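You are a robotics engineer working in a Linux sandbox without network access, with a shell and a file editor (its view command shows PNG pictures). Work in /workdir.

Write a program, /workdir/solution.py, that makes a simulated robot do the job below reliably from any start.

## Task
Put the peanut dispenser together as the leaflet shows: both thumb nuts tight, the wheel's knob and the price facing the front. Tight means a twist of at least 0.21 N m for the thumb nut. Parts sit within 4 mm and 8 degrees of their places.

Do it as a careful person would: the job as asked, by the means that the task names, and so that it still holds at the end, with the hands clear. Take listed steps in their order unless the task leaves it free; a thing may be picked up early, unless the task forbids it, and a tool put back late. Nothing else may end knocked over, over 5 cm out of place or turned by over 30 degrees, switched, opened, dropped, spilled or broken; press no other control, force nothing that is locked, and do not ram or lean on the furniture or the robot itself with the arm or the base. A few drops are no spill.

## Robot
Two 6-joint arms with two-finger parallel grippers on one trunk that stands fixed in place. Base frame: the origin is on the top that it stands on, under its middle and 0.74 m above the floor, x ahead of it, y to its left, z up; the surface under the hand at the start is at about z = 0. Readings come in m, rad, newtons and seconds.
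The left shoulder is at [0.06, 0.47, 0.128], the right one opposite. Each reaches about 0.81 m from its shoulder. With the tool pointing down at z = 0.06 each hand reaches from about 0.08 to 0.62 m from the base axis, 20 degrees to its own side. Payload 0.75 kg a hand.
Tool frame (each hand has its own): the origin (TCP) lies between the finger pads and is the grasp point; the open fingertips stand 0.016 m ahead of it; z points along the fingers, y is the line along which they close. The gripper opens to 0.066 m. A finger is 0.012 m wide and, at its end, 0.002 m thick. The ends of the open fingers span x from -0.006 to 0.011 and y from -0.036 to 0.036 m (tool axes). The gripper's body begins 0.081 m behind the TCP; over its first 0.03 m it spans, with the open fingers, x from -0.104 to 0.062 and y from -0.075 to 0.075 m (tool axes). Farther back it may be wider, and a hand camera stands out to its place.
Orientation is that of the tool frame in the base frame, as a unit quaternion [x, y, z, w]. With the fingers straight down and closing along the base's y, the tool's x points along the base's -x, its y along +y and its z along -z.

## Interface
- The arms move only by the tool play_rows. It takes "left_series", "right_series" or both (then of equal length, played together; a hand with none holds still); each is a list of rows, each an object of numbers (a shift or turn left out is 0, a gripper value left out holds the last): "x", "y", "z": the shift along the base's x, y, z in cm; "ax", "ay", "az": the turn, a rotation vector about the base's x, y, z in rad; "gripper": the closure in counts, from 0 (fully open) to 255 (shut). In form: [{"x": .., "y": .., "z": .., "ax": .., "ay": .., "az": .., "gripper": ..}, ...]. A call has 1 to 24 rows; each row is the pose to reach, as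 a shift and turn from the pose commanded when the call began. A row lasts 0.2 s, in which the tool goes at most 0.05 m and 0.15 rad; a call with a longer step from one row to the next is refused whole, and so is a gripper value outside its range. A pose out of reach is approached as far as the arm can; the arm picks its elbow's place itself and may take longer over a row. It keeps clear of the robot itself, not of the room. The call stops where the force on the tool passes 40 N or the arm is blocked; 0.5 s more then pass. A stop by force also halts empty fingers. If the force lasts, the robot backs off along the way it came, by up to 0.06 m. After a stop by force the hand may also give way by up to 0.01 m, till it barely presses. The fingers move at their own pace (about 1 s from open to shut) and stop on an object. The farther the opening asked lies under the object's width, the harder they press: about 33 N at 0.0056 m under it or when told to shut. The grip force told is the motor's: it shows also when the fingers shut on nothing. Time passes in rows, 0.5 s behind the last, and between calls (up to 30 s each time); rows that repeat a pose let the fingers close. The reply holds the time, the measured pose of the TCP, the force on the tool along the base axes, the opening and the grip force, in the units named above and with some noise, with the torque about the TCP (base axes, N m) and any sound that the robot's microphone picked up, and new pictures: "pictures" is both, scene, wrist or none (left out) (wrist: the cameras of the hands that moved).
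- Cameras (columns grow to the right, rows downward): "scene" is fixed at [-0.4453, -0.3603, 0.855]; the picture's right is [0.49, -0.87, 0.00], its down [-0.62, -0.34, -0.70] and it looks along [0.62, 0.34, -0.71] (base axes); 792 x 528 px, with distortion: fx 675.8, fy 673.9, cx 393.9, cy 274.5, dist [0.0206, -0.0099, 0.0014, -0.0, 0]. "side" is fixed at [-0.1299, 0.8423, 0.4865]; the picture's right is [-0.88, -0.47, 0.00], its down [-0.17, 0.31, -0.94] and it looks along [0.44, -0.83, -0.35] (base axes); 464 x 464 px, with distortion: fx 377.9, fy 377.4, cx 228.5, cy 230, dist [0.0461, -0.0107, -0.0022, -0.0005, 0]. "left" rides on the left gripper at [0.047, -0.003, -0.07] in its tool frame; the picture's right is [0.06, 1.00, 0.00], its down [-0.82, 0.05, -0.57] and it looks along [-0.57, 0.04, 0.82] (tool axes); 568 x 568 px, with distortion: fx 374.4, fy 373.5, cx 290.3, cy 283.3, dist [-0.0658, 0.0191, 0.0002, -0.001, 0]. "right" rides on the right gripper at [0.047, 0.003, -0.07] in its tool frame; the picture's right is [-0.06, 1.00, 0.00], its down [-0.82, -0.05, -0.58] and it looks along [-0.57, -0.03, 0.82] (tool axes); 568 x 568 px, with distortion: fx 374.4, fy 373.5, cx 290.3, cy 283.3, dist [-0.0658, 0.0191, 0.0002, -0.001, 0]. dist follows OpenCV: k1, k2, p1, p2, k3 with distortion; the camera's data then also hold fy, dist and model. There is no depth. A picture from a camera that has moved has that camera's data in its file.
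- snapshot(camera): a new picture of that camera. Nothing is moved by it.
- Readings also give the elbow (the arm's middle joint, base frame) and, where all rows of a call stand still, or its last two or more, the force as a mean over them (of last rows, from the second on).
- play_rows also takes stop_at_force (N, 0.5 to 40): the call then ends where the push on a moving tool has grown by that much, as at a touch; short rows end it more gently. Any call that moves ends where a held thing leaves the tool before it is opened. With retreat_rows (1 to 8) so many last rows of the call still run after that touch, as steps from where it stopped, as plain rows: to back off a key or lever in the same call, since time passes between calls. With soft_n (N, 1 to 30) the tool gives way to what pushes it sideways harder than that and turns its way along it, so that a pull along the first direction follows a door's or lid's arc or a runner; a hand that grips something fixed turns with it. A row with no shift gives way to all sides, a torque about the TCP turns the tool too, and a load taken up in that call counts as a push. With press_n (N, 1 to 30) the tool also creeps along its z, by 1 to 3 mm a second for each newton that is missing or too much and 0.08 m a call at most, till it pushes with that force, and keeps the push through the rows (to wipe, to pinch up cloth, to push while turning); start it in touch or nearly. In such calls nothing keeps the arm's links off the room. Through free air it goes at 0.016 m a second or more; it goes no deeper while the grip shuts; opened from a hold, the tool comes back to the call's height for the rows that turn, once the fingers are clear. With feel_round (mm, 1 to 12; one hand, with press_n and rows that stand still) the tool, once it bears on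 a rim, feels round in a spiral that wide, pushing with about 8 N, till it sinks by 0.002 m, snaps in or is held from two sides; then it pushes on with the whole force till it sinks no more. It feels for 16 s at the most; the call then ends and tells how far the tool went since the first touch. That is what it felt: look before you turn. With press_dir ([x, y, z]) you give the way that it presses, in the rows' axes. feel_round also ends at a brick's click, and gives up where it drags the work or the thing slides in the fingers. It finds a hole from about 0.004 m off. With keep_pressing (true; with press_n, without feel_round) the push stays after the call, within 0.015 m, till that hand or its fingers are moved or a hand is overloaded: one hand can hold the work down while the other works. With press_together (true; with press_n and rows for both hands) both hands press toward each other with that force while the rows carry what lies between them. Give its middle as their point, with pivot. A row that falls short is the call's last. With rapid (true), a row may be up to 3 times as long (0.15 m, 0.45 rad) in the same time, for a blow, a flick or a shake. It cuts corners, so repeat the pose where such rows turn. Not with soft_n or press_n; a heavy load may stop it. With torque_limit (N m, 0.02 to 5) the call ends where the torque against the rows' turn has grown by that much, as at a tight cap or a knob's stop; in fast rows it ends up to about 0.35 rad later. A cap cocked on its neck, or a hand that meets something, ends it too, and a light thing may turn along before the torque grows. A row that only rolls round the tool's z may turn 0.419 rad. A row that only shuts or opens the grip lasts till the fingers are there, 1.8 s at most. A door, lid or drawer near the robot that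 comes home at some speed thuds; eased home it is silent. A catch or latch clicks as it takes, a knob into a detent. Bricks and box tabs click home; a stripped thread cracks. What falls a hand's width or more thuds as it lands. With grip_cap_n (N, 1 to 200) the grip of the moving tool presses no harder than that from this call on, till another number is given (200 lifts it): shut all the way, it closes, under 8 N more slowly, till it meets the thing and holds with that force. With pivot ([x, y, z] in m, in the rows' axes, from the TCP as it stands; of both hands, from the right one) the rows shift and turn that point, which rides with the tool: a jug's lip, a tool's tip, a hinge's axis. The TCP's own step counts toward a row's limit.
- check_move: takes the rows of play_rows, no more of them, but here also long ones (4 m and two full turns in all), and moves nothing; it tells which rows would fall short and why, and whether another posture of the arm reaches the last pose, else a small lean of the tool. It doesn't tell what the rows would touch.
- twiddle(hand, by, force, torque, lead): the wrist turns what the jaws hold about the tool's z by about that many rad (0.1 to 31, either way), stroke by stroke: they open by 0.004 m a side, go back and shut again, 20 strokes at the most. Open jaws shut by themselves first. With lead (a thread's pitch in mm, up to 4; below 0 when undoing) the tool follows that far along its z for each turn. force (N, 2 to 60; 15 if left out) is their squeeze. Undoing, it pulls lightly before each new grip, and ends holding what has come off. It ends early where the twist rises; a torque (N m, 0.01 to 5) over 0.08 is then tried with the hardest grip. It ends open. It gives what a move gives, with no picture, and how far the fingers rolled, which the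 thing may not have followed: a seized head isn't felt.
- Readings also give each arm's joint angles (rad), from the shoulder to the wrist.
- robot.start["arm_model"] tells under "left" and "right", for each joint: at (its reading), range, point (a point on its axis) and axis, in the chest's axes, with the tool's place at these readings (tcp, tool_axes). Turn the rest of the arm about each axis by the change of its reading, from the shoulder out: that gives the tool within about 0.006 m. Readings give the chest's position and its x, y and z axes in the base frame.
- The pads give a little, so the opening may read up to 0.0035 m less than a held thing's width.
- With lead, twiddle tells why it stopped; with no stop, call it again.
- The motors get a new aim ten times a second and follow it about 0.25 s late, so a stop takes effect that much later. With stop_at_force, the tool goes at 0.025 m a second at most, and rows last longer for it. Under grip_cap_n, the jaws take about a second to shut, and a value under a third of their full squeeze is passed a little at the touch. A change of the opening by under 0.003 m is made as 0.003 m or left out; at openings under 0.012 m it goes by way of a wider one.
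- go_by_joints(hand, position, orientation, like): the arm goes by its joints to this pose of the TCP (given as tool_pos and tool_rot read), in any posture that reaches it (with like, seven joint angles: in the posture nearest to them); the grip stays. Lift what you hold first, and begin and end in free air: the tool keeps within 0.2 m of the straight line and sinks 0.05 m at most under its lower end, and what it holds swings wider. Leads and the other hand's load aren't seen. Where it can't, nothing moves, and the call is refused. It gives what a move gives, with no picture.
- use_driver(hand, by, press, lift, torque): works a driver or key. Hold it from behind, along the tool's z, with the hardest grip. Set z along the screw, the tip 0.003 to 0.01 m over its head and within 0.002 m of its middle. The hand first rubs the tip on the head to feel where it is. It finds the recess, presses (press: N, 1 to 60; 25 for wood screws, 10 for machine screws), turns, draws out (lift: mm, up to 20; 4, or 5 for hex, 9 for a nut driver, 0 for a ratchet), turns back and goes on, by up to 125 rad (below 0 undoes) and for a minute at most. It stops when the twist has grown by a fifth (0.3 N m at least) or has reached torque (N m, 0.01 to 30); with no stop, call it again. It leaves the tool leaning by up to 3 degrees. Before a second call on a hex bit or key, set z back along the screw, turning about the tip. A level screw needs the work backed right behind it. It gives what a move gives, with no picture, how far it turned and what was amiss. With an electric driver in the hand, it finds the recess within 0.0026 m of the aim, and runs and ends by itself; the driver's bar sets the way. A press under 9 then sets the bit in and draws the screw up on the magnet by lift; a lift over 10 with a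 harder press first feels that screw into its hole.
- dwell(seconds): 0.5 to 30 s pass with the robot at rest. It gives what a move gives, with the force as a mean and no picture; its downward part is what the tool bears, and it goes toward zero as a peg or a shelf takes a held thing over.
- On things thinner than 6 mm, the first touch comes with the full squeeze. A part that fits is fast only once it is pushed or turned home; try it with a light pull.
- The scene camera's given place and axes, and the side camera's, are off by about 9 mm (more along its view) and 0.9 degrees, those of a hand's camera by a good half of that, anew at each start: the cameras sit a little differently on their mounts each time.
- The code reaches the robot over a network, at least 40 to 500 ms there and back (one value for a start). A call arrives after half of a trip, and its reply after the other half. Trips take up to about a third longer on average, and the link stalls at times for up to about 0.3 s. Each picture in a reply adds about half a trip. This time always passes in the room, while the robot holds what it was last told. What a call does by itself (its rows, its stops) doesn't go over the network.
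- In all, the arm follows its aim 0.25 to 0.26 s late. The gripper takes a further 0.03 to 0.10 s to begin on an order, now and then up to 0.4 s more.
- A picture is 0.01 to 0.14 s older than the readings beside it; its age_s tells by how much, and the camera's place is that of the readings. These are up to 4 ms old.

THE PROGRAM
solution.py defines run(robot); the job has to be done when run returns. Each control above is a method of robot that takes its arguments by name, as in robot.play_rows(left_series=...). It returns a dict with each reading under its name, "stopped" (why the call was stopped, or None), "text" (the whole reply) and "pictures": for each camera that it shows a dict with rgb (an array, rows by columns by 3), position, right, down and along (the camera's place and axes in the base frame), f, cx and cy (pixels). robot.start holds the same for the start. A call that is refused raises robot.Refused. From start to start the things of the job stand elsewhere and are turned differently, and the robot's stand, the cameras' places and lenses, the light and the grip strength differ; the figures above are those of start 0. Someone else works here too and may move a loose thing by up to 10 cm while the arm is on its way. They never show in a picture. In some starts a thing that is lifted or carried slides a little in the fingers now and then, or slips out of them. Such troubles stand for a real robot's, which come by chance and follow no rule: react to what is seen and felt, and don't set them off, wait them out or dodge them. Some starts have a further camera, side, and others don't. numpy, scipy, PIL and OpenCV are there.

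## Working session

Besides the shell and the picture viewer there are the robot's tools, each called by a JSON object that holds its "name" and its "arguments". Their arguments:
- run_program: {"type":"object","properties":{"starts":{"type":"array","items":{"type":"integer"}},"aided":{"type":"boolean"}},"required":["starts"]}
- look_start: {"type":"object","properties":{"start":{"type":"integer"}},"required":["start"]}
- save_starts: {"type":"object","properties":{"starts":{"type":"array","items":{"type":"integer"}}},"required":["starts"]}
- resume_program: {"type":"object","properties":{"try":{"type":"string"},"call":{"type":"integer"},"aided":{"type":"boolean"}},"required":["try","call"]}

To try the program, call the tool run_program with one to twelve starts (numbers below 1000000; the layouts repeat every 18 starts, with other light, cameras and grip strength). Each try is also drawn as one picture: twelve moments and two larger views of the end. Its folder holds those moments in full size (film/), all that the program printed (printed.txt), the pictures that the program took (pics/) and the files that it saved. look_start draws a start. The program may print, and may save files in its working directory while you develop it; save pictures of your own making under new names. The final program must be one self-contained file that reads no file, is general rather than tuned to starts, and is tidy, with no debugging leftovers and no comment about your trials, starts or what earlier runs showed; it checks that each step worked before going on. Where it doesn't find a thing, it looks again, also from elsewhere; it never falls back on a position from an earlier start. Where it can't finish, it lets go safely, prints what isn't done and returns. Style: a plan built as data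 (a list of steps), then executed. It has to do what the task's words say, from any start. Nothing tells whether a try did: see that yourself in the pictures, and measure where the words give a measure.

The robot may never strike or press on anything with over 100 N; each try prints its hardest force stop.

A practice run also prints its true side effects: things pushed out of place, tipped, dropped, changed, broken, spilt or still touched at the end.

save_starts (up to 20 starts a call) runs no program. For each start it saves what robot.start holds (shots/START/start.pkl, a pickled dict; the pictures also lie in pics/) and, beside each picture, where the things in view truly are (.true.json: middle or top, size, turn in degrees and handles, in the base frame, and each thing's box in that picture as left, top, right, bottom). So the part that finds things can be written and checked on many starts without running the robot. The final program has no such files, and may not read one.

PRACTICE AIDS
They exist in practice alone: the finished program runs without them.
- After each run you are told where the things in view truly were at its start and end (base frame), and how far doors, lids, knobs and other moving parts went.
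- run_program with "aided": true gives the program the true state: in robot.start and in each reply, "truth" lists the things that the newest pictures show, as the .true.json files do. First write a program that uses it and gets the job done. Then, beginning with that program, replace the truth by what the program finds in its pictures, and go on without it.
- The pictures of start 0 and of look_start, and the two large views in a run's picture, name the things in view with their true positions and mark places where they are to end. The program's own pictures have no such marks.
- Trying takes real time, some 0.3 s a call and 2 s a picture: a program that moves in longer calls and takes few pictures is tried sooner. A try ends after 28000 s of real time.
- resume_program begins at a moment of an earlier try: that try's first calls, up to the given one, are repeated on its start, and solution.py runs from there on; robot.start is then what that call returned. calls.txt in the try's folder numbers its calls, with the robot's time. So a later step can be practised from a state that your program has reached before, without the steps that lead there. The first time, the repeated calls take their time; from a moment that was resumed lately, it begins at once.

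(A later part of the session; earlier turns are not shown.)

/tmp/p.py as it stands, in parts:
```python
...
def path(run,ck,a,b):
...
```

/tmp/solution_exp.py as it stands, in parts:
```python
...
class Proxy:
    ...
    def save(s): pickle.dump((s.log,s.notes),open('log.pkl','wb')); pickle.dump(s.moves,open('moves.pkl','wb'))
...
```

View /workdir/v/ends039.jpg

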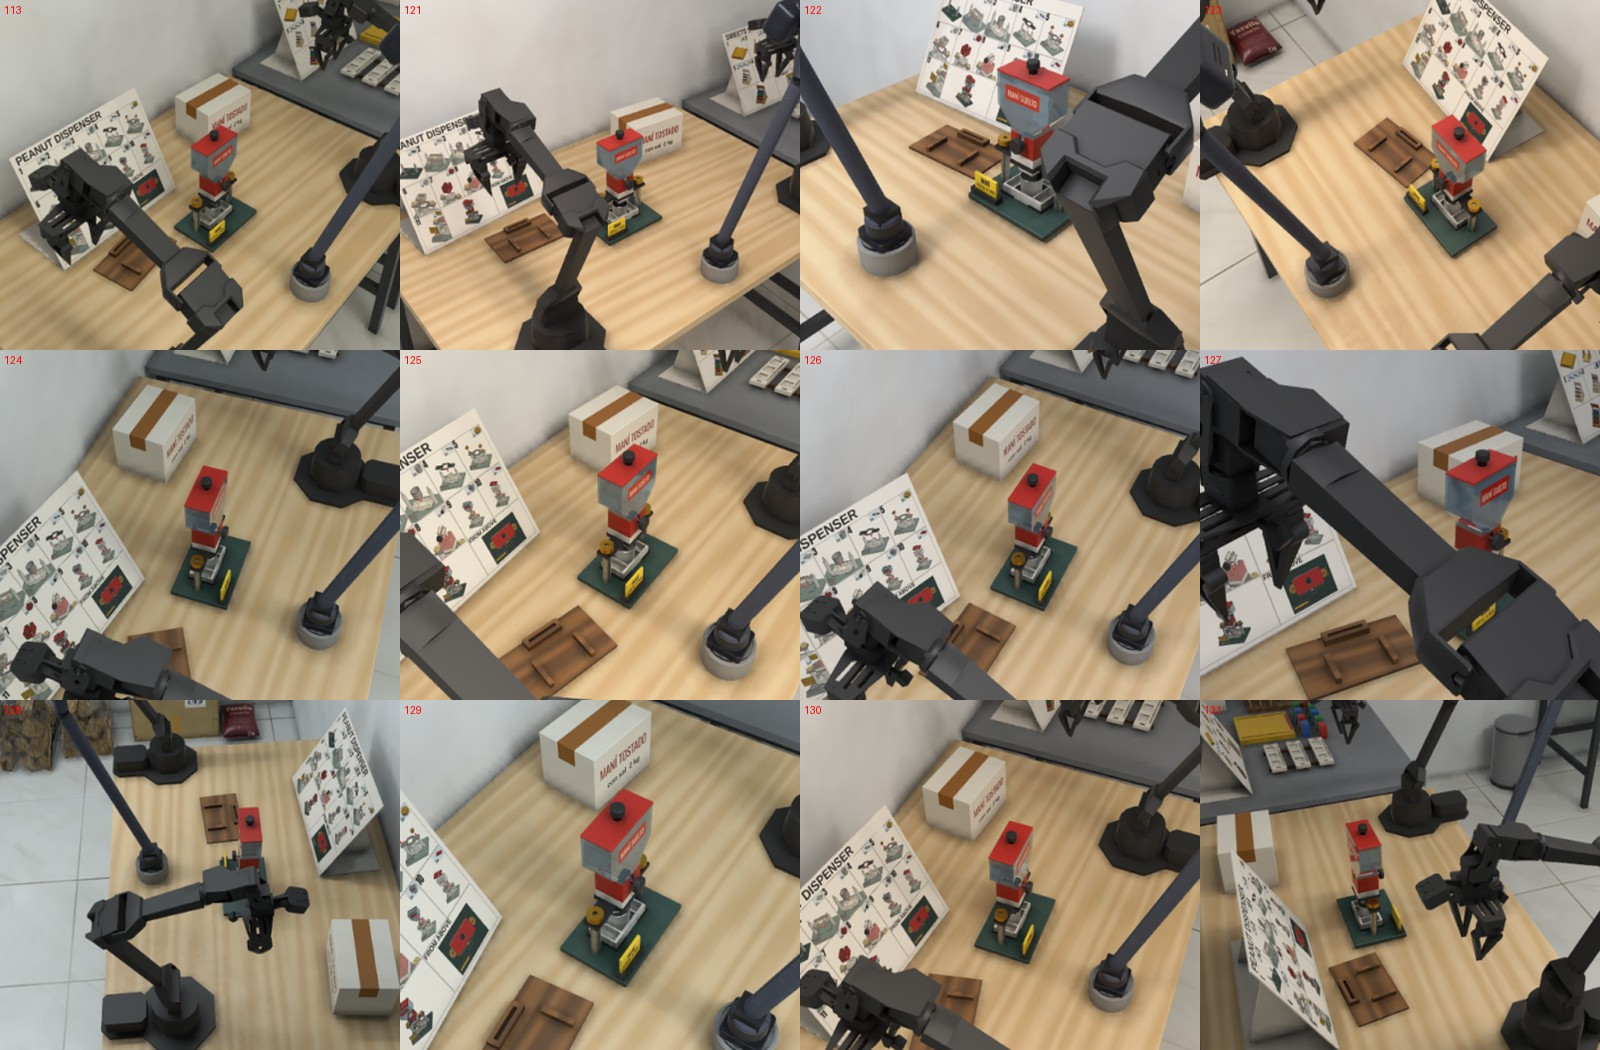

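```bash
cd /workdir && sed -n 1,30p solution.py && grep -n "the plan" solution.py && sed -n '/-- the plan/,/-- the bench and the ways/p' solution.py
```

```text
"""Assembles the peanut dispenser with two soft arms and their hand cameras.

Every part is known as a small solid model whose edges are fitted to the pictures. Looks at the
dispenser's foot calibrate the arms; looks at the part in the fingers guide each insertion.
Lengths are in mm and angles in rad. A pose is a 4 x 4 matrix, and a twist is a small shift
followed by a rotation vector, both in the pose's own axes.
"""
from collections import Counter
from dataclasses import dataclass
from functools import cached_property, lru_cache
from itertools import chain, islice, product

import cv2
import numpy as np
from scipy.spatial import ConvexHull
from scipy.spatial.transform import Rotation

DEG = np.pi / 180
UP = np.array([0, 0, 1.0])
RANDOM = np.random.default_rng(0)
norm = np.linalg.norm


class Trouble(Exception):
    """Something did not work out; the text says what."""


class Stop(Trouble):
    """A move was cut short."""

802:# ---------------------------------------------------------------- the plan
2010:        """Works through the plan. After a mishap, and at the end, the hands are cleared and the work is reviewed."""
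# ---------------------------------------------------------------- the plan

@dataclass(frozen=True)
class Hold:
    """A way to pinch a part: where, across which width, along which headings and with which tilts and roll of the hand.

    The point turns with the heading. A part that the camera sees `edge_on` does not show whether it has swivelled.
    """
    point: tuple
    width: float
    headings: tuple = (0, 180)
    tilts: tuple = (0, -10, 10, -20, 20, -30, 30, -40, 40, -50, 50)
    roll: float = 0.0
    cost: float = 0.0
    edge_on: bool = False


ALL_ROUND, SQUARE, ACROSS = tuple(range(0, 360, 30)), (0, 90, 180, 270), (90, 270)
HOLDS = {
    "dish": [Hold((0, 0, 12), 58)],
    "cup": [Hold((0, 0, 30), 45, ALL_ROUND)],
    "bridge": [Hold((0, 0, 5), 60), Hold((0, 0, 7.2), 60, tilts=(0,), cost=1)],
    "nut": [Hold((0, 0, 11), 30, ALL_ROUND, (0, -10, 10, -20, 20))],
    "spout": [Hold((0, 0, 36), 56, SQUARE)],
    "housing": [Hold((0, 0, 34), 56, ACROSS), Hold((0, 0, 23), 56, cost=0.3)],
    "wheel": [Hold((-43.2, 0, 17.2), 28.6, (90,)), Hold((43.2, 0, 17.2), 28.6, (270,))],
    "hopper": [Hold((0, 0, 88), 56)],
    "lid": [Hold((0, 0, 27), 22.8, ALL_ROUND)],
    "plate": [Hold((0, 0, 32), 6, tilts=(20, 30, 40, 50), edge_on=True), Hold((0, 0, 32), 6, cost=0.5, edge_on=True)],
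}
ASLANT = (-55, -45, -35, 35, 45, 55)
ANY_TILT = ASLANT + (-145, -135, -125, -90, 90, 125, 135, 145, 180)
RIGHTING_HOLDS = {
    "dish": [Hold((0, 0, 9), 58, tilts=ANY_TILT)],
    "cup": [Hold((0, 0, 24), 44, ALL_ROUND, ANY_TILT)],
    "nut": [Hold((0, 0, z), 30, ALL_ROUND, ANY_TILT) for z in (6, 10)]
    + [Hold((0, 0, 7.5), 15, ALL_ROUND, (-90, 90), roll=90, cost=1)],
    "spout": [Hold((0, 0, 32), 56, SQUARE, ANY_TILT)],
    "housing": [Hold((0, 0, 23), 56, SQUARE, ANY_TILT)],
    "hopper": [Hold((0, 0, 80), 56, tilts=ANY_TILT), Hold((0, 0, 5), 56, ACROSS, (-90, 90), cost=1)]
    + [Hold((0, y, 100), 3, ACROSS, ASLANT) for y in (-58.5, 58.5)],
}
TIPPED = {"dish": [(0, 90), (0, 180)], "cup": [(0, 88), (0, 180)], "nut": [(0, 90), (0, 180)],
          "spout": [(0, 66), (0, 90), (0, 180)], "housing": [(90, 0), (0, 90), (0, 180)],
          "hopper": [(90, 0), (0, 54), (0, 90), (0, 180)], "plate": [(90, 0)]}
SYMMETRY = {"case": 2, "dish": 2, "cup": 12, "bridge": 2, "nut": 12, "spout": 4, "housing": 2, "hopper": 2, "lid": 2}
ON_THE_BOARD = {"bridge": 18, "plate": 9}


@dataclass(eq=False)
class Step:
    """One step of the leaflet. `seat` is the part's place in the frame of the foot, whose front is -y.

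    On its way down into its `host` the part passes `gates`: each is a height over the seat, and the
    play that is left to either side from there on. In a `blind` step the held part hides the
    dispenser from the hand's camera.
    """
    text: str
    name: str
    seat: tuple
    host: str
    gates: list
    torque: float = 0.0
    blind: bool = False

    @property
    def kind(self):
        return self.name.split()[-1]

    @property
    def depth(self):
        return self.gates[0][0]

    @property
    def perch(self):
        """How far over its seat the part rests once it is let go: a nut stays on top of its thread."""
        return 7 if self.torque else 0


PLAN = [
    Step("set the dish between the foot's brackets", "dish", (0, 10, 14), "foot", [(4.5, 0.8)]),
    Step("stand the cup in the dish", "cup", (0, 10, 18), "dish", [(13, 1.2), (3.5, 1.2)]),
    Step("lay the bridge on the posts", "bridge", (0, 10, 88), "foot", [(18.5, 0.8), (7.2, 0.7)]),
    Step("tighten the left thumb nut", "left nut", (-70, 10, 96), "foot", [(12, 0.8)], torque=0.21),
    Step("tighten the right thumb nut", "right nut", (70, 10, 96), "foot", [(12, 0.8)], torque=0.21),
    Step("hang the spout in the bridge", "spout", (0, 10, 70), "bridge", [(26, 4), (4, 1.5)]),
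    Step("set the housing in the spout", "housing", (0, 10, 104), "spout", [(8, 0.8)]),
    Step("lay the wheel in the notches, knob to the front", "wheel", (0, 10, 120.8), "housing", [(35, 2), (19, 1)]),
    Step("set the hopper in the housing", "hopper", (0, 10, 146), "housing", [(8, 0.8)], blind=True),
    Step("put the lid on the hopper", "lid", (0, 10, 246), "hopper", [(8, 0.8)], blind=True),
    Step("stand the price plate in its slot, price to the front", "plate", (-62, -54, 17), "foot", [(8, 0.8)]),
]


# ---------------------------------------------------------------- the bench and the ways across it
```

```bash
cd /workdir && sed -n '/# Screwing/,$p' solution.py
```

```text
    # Screwing

    def tighten(self, step):
        """Screws the nut down, a turn at a time, till the wrist's motor tells that it is tight.

        The twist has to pass the mark by a good margin, which shrinks if the fingers keep slipping short of it.
        """
        def over(arm, height):
            q = arm.joints_for(flat(*nut.frame[:3, 3] + (10 + height) * UP) @ DOWN @ pose(-point))
            return np.r_[q[:5], LOWEST[5] + 0.05]

        def centre():
            self.watch_nut(arm, step)
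            goal = arm.tool(over(arm, 0))
            arm.poise(goal, point, 0.6, 0, 5)
            return norm(apply(arm.tool() - goal, point) * (1, 1, 0.6)) < 3

        nut, point, width = self.built[step.name], PINCH * UP, HOLDS["nut"][0].width
        arm = max(self.arms, key=lambda arm: over(arm, 0)[2])
        self.bench.travel(arm, over(arm, 30))
        arm.grip(width + PARTING)
        centre()
        twists = []
        for _ in range(28):
            if not centre():
                continue
            gap = (nut.frame - self.seat(step))[2, 3]
            arm.grip(0)
            if not arm.holds(width):
                raise Trouble("the fingers missed the nut")
            torque = screw(arm, point)
            arm.relax()
            arm.grip(width + PARTING)
            twists += [torque] if torque and gap < PITCH + 1 else []
            if twists and max(twists) > step.torque + max(0.03, 0.11 - 0.015 * len(twists)):
                print(f"The {step.name} has taken a twist of {max(twists):.2f} N m.")
                nut.frame = raised(nut.frame, -gap)
                return self.draw_off(arm)
            self.bench.withdraw(arm, [3])
            arm.play([np.r_[arm.aim[:5], LOWEST[5] + 0.05]], rest=1)
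        raise Trouble("the nut does not get tight")

    def watch_nut(self, arm, step):
        picture, nut = arm.look(), self.built[step.name]
        self.track(picture, nut.frame[:3, 3], [nut])
        seen = sight_widely(picture, nut.shape, nut.frame, [spread(1, 0.3), spread(4, 0.3)], self.others(nut))
        if seen.score < SEEN:
            raise Trouble("the nut does not show on its stud")
        nut.frame = flat(*seen.frame[:3, 3])

    # Checking

    def views_of(self, things):
        """Pictures of these things from round the dispenser's front, each taken only when it is asked for."""
        cloud = np.concatenate([thing.cloud for thing in things])
        spot, distance = (cloud.min(0) + cloud.max(0)) / 2, 240 + 0.55 * np.ptp(cloud[:, 2])
        for (slant, side), arm in product(CHECK_VIEWS, self.arms):
            yield from self.bench.view(arm, spot, distance, slant, side * np.sign(arm.shoulder[1]))

    def sight_in_seat(self, picture, step):
        """Fits the step's part near its seat. Gives the fit, and whether that shows the part sitting right."""
        thing, seat = self.built[step.name], self.seat(step)
        perch = np.clip((thing.frame - seat)[2, 3], 0, step.perch)
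        doubts = [spread((1, 1, 1.5 + perch), 0.7), spread(3, 3), spread(6, 7)]
        seen = sight_widely(picture, thing.shape, raised(seat, perch), doubts, self.others(thing), enough=0.65)
        aside, high = misfit(Thing(thing.kind, seen.frame), seat)
        return seen, seen.score > SEEN and aside < 3.6 and -3 < high < (step.depth - 1.5 if step.torque else 2.5)

    def inspect(self, steps, spot, pictures):
        """Goes through the pictures till each step's part has mostly shown in its seat.

        A part that shows elsewhere counts as loose again, and one that does not show where it should as lost.
        """
        doubted, votes, sightings = list(steps), Counter(), {step: [] for step in steps}
        for picture in pictures:
            self.track(picture, spot, [self.built[step.name] for step in doubted])
            for step in list(doubted):
                seen, right = self.sight_in_seat(picture, step)
                if seen.count > 50 and seen.score > SEEN:
                    votes[step] += 1 if right else -1
                if seen.count > 50 and not right:
                    sightings[step].append(seen)
                if votes[step] > 0:
                    self.settle(step, seen.frame)
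                    doubted.remove(step)
            if not doubted:
                return
        amiss = [step for step in doubted if sightings[step] or step.name not in self.done]
        for step in amiss:
            self.take_out(step, max(sightings[step], key=lambda seen: seen.score, default=None))
        if amiss:
            raise Trouble("not in its seat: the " + ", the ".join(step.name for step in amiss))

    def settle(self, step, frame):
        """Notes where a newly placed part sits. Its top shows best, and all but nuts and wheel stand upright."""
        if step.name not in self.done:
            thing, seat = self.built[step.name], self.seat(step)
            upright = seat @ level(inv(seat) @ frame @ flat(z=thing.shape.high[2]))
            thing.frame = frame if step.kind in ("nut", "wheel") else upright

    def take_out(self, step, seen):
        """Counts a part as loose where it was seen, or else as lost. A nut that sits too low is upside down."""
        thing = self.built.pop(step.name)
        self.done.discard(step.name)
        if seen and seen.score > SEEN:
            inverted = step.torque and (seen.frame - self.seat(step))[2, 3] < -3
            thing.frame = seen.frame @ flat(z=20) @ DOWN if inverted else seen.frame
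            self.loose.append(thing)
        else:
            self.lose(thing)

    def held_fast(self, step):
        """Whether the step is done and its part cannot come out: it is screwed on, or another one stands over it."""
        thing = self.built[step.name]
        low, high = thing.cloud.min(0), thing.cloud.max(0)
        spots = [other.frame[:3, 3] for other in self.others(thing)
                 if other.kind in HOLDS and other.cloud[:, 2].max() > high[2]]
        covered = any((spot == spot.clip(low, high))[:2].all() for spot in spots)
        return step.name in self.done and (step.torque or covered)

    def review(self):
        """Looks the dispenser over. If a part is amiss, the next review turns to the one below it."""
        steps = [step for step in PLAN if step.name in self.built and not self.held_fast(step)]
        try:
            self.inspect(steps, self.foot.frame[:3, 3] + 50 * UP, self.views_of(self.built.values()))
        except Astray:
            self.seek_dispenser()
            raise

    # The steps

    def do(self, step):
        if step.name not in self.built:
            arm, trim = self.fetch(step)
            self.insert(step, arm, trim)
            thing = self.built[step.name] = self.release(arm)
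            self.draw_off(arm)
            self.inspect([step], self.seat(step)[:3, 3], chain([arm.look()], self.views_of([thing])))
        if step.torque:
            self.tighten(step)
        self.done.add(step.name)

    def assemble(self):
        """Works through the plan. After a mishap, and at the end, the hands are cleared and the work is reviewed."""
        setbacks, shaken = Counter(), False
        while True:
            task = self.pending[0].text if self.pending else "look the work over"
            try:
                if shaken or not self.pending:
                    self.clear_hands()
                    self.review()
                    shaken = False
                if not self.pending:
                    return
                self.do(self.pending[0])
            except self.mishaps as mishap:
                print(f"While trying to {task}: {mishap}.")
                shaken, setbacks[task] = True, setbacks[task] + 1
                if setbacks[task] >= PATIENCE:
                    raise

    def leave(self):
        """Puts down whatever is still held and takes the arms out of the way."""
        for _ in range(3):
            try:
                self.clear_hands()
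                for arm in self.arms:
                    self.bench.park(arm)
                return
            except self.mishaps as mishap:
                print(f"While leaving: {mishap}.")


def run(robot):
    job = Job(robot)
    try:
        job.survey()
        job.assemble()
        print("The dispenser is put together.")
    except job.mishaps as mishap:
        print(f"Giving up: {mishap}.")
    job.leave()
    for step in job.pending:
        print(f"Not done: {step.text}.")
```

```bash
cd /workdir && for s in 130 131 113; do echo == $s; head -3 runs/039_start$s/calls.txt | cut -c1-220; grep -n -i "stop\|left the\|thud\|sound\|crack" runs/039_start$s/calls.txt | cut -c1-220 | head; ls runs/039_start$s/pics | wc -l; done; grep -il "thud" runs/039_*/calls.txt; ls runs/039_start130/pics | grep png | tr '\n' ' ' | cut -c1-3500
```

```text
== 130
1 1.9 s play_rows
2 2.8 s go_by_joints
3 4.6 s play_rows
254
== 131
1 4.8 s play_rows
2 5.8 s go_by_joints
3 9.5 s play_rows
292
== 113
1 4.6 s play_rows
2 5.5 s go_by_joints
3 9.0 s play_rows
288
000_left.png 000_right.png 000_scene.png 000_side.png 007_left.png 010_left.png 012_left.png 015_left.png 019_right.png 021_right.png 024_right.png 026_right.png 029_right.png 031_right.png 034_right.png 036_right.png 039_right.png 041_right.png 046_right.png 052_left.png 054_left.png 057_left.png 061_left.png 065_left.png 069_left.png 071_left.png 084_left.png 099_left.png 1005_left.png 106_right.png 108_right.png 130_right.png 132_right.png 139_right.png 145_right.png 151_right.png 155_right.png 178_right.png 180_right.png 189_right.png 197_right.png 205_right.png 209_left.png 211_left.png 224_left.png 226_left.png 233_left.png 242_left.png 248_left.png 254_right.png 259_right.png 275_right.png 279_right.png 295_right.png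 302_right.png 308_right.png 310_right.png 321_right.png 336_right.png 348_right.png 359_right.png 373_right.png 388_right.png 427_left.png 432_right.png 438_right.png 468_left.png 473_right.png 478_right.png 512_right.png 514_right.png 527_right.png 529_right.png 538_right.png 546_right.png 554_right.png 559_right.png 561_right.png 571_right.png 584_right.png 596_right.png 607_right.png 621_right.png 632_right.png 665_left.png 670_right.png 678_right.png 709_right.png 711_right.png 724_right.png 726_right.png 734_right.png 739_right.png 745_right.png 748_right.png 750_right.png 767_right.png 770_right.png 779_right.png 785_right.png 790_right.png 793_right.png 807_right.png 810_right.png 818_right.png 835_right.png 842_right.png 844_right.png 847_right.png 850_right.png 868_right.png 871_right.png 879_right.png 885_right.png 890_right.png 896_right.png 900_right.png 916_right.png 921_right.png 942_right.png 949_right.png 955_left.png 961_left.png 973_left.png 982_left.png 992_left.png 999_left.png 
```

```bash
cd /workdir && python - <<'EOF'
from PIL import Image, ImageDraw
import glob,os
def sheet(s,lo,hi,out,cols=8,sz=200):
    fs=sorted([f for f in glob.glob(f'runs/039_start{s}/pics/*.png') if lo<=int(os.path.basename(f).split('_')[0])<=hi],key=lambda f:int(os.path.basename(f).split('_')[0]))
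    M=Image.new('RGB',(cols*sz,(len(fs)+cols-1)//cols*sz))
    for i,f in enumerate(fs):
        im=Image.open(f).convert('RGB').resize((sz,sz),Image.LANCZOS); ImageDraw.Draw(im).text((3,3),os.path.basename(f)[:-4],fill=(255,0,0)); M.paste(im,(i%cols*sz,i//cols*sz))
    M.save(out,quality=90)
sheet(130,250,712,'v/s130.jpg'); sheet(131,50,300,'v/s131.jpg')
EOF
sed -n '/^def screw/,/^class /p' solution.py
```

```text
def screw(arm, point):
    """Rolls the gripped nut on by most of a turn, pressing it down lightly. Gives the twist reached if it met a stop.

    Fingers that sit on the nut's corners first slip round onto its flats, and only there does the twist build up.
    """
    sink = SHOULDER / arm.radius(point)
    arm.play([arm.taut(arm.joints, SHOULDER) + sink * 1.5])
    try:
        for end in (-0.2, HIGHEST[5] - 0.5):
            arm.play([arm.aim + ROLL * (end - arm.aim[5]) + sink * PITCH / 2], torque_limit=0.15)
        return 0.0
    except Stop as stop:
        if "torque" not in str(stop):
            raise
    arm.play([arm.taut(arm.joints) + ROLL * 0.02])
    torques = [0.0]
    while len(torques) < 24 and arm.aim[5] < HIGHEST[5] - 0.04 and np.mean(torques[-2:]) < 0.33:
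        arm.play([arm.aim + ROLL * 0.04], rest=2)
        torques.append(arm.reply[arm.side + "_ft_torque"][2] - ROLL_FRICTION)
    return max(np.convolve(torques, [0.5, 0.5]))


class Job:
```

View /workdir/v/s130.jpg

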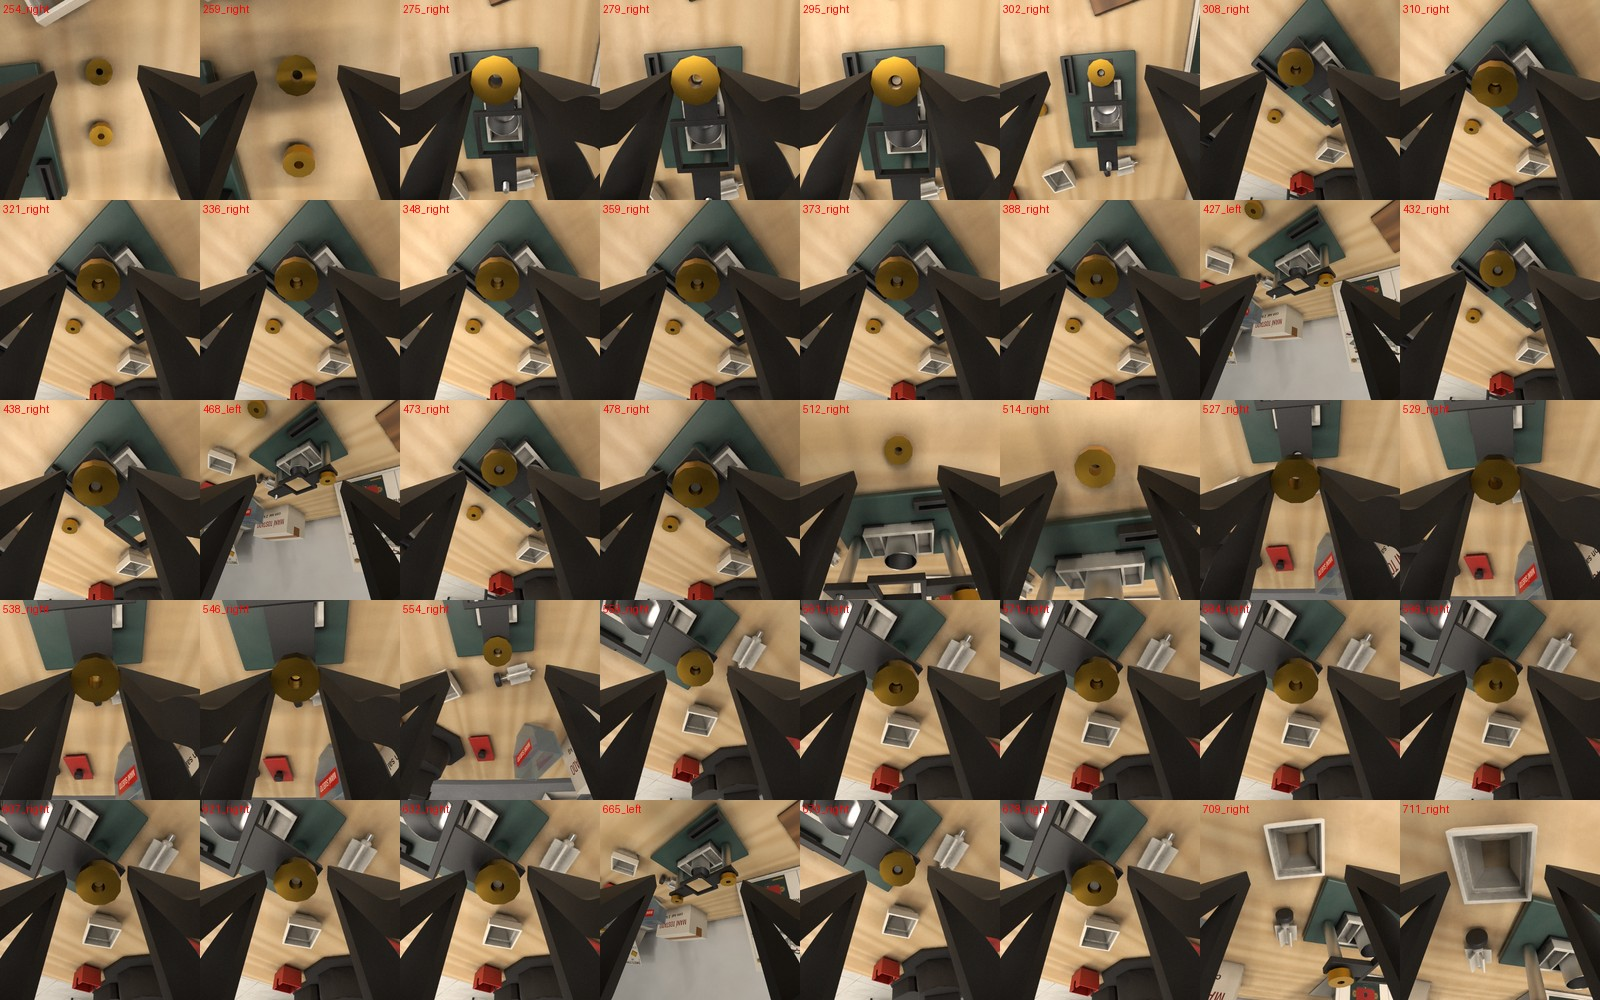

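View /workdir/v/s131.jpg

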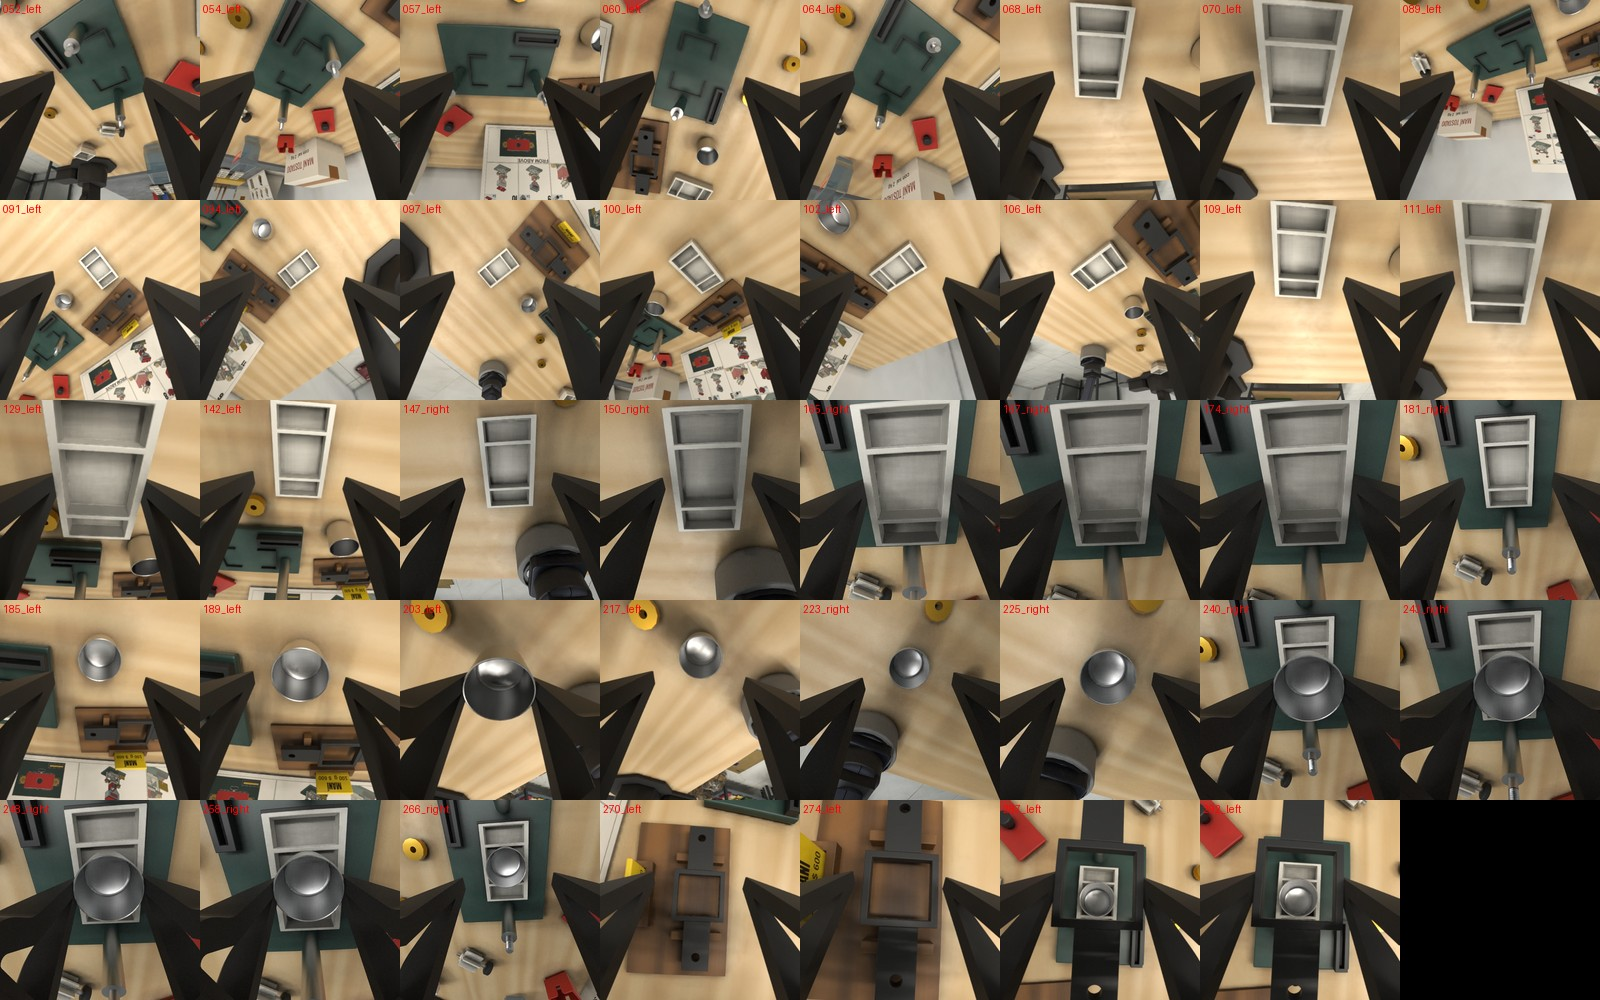

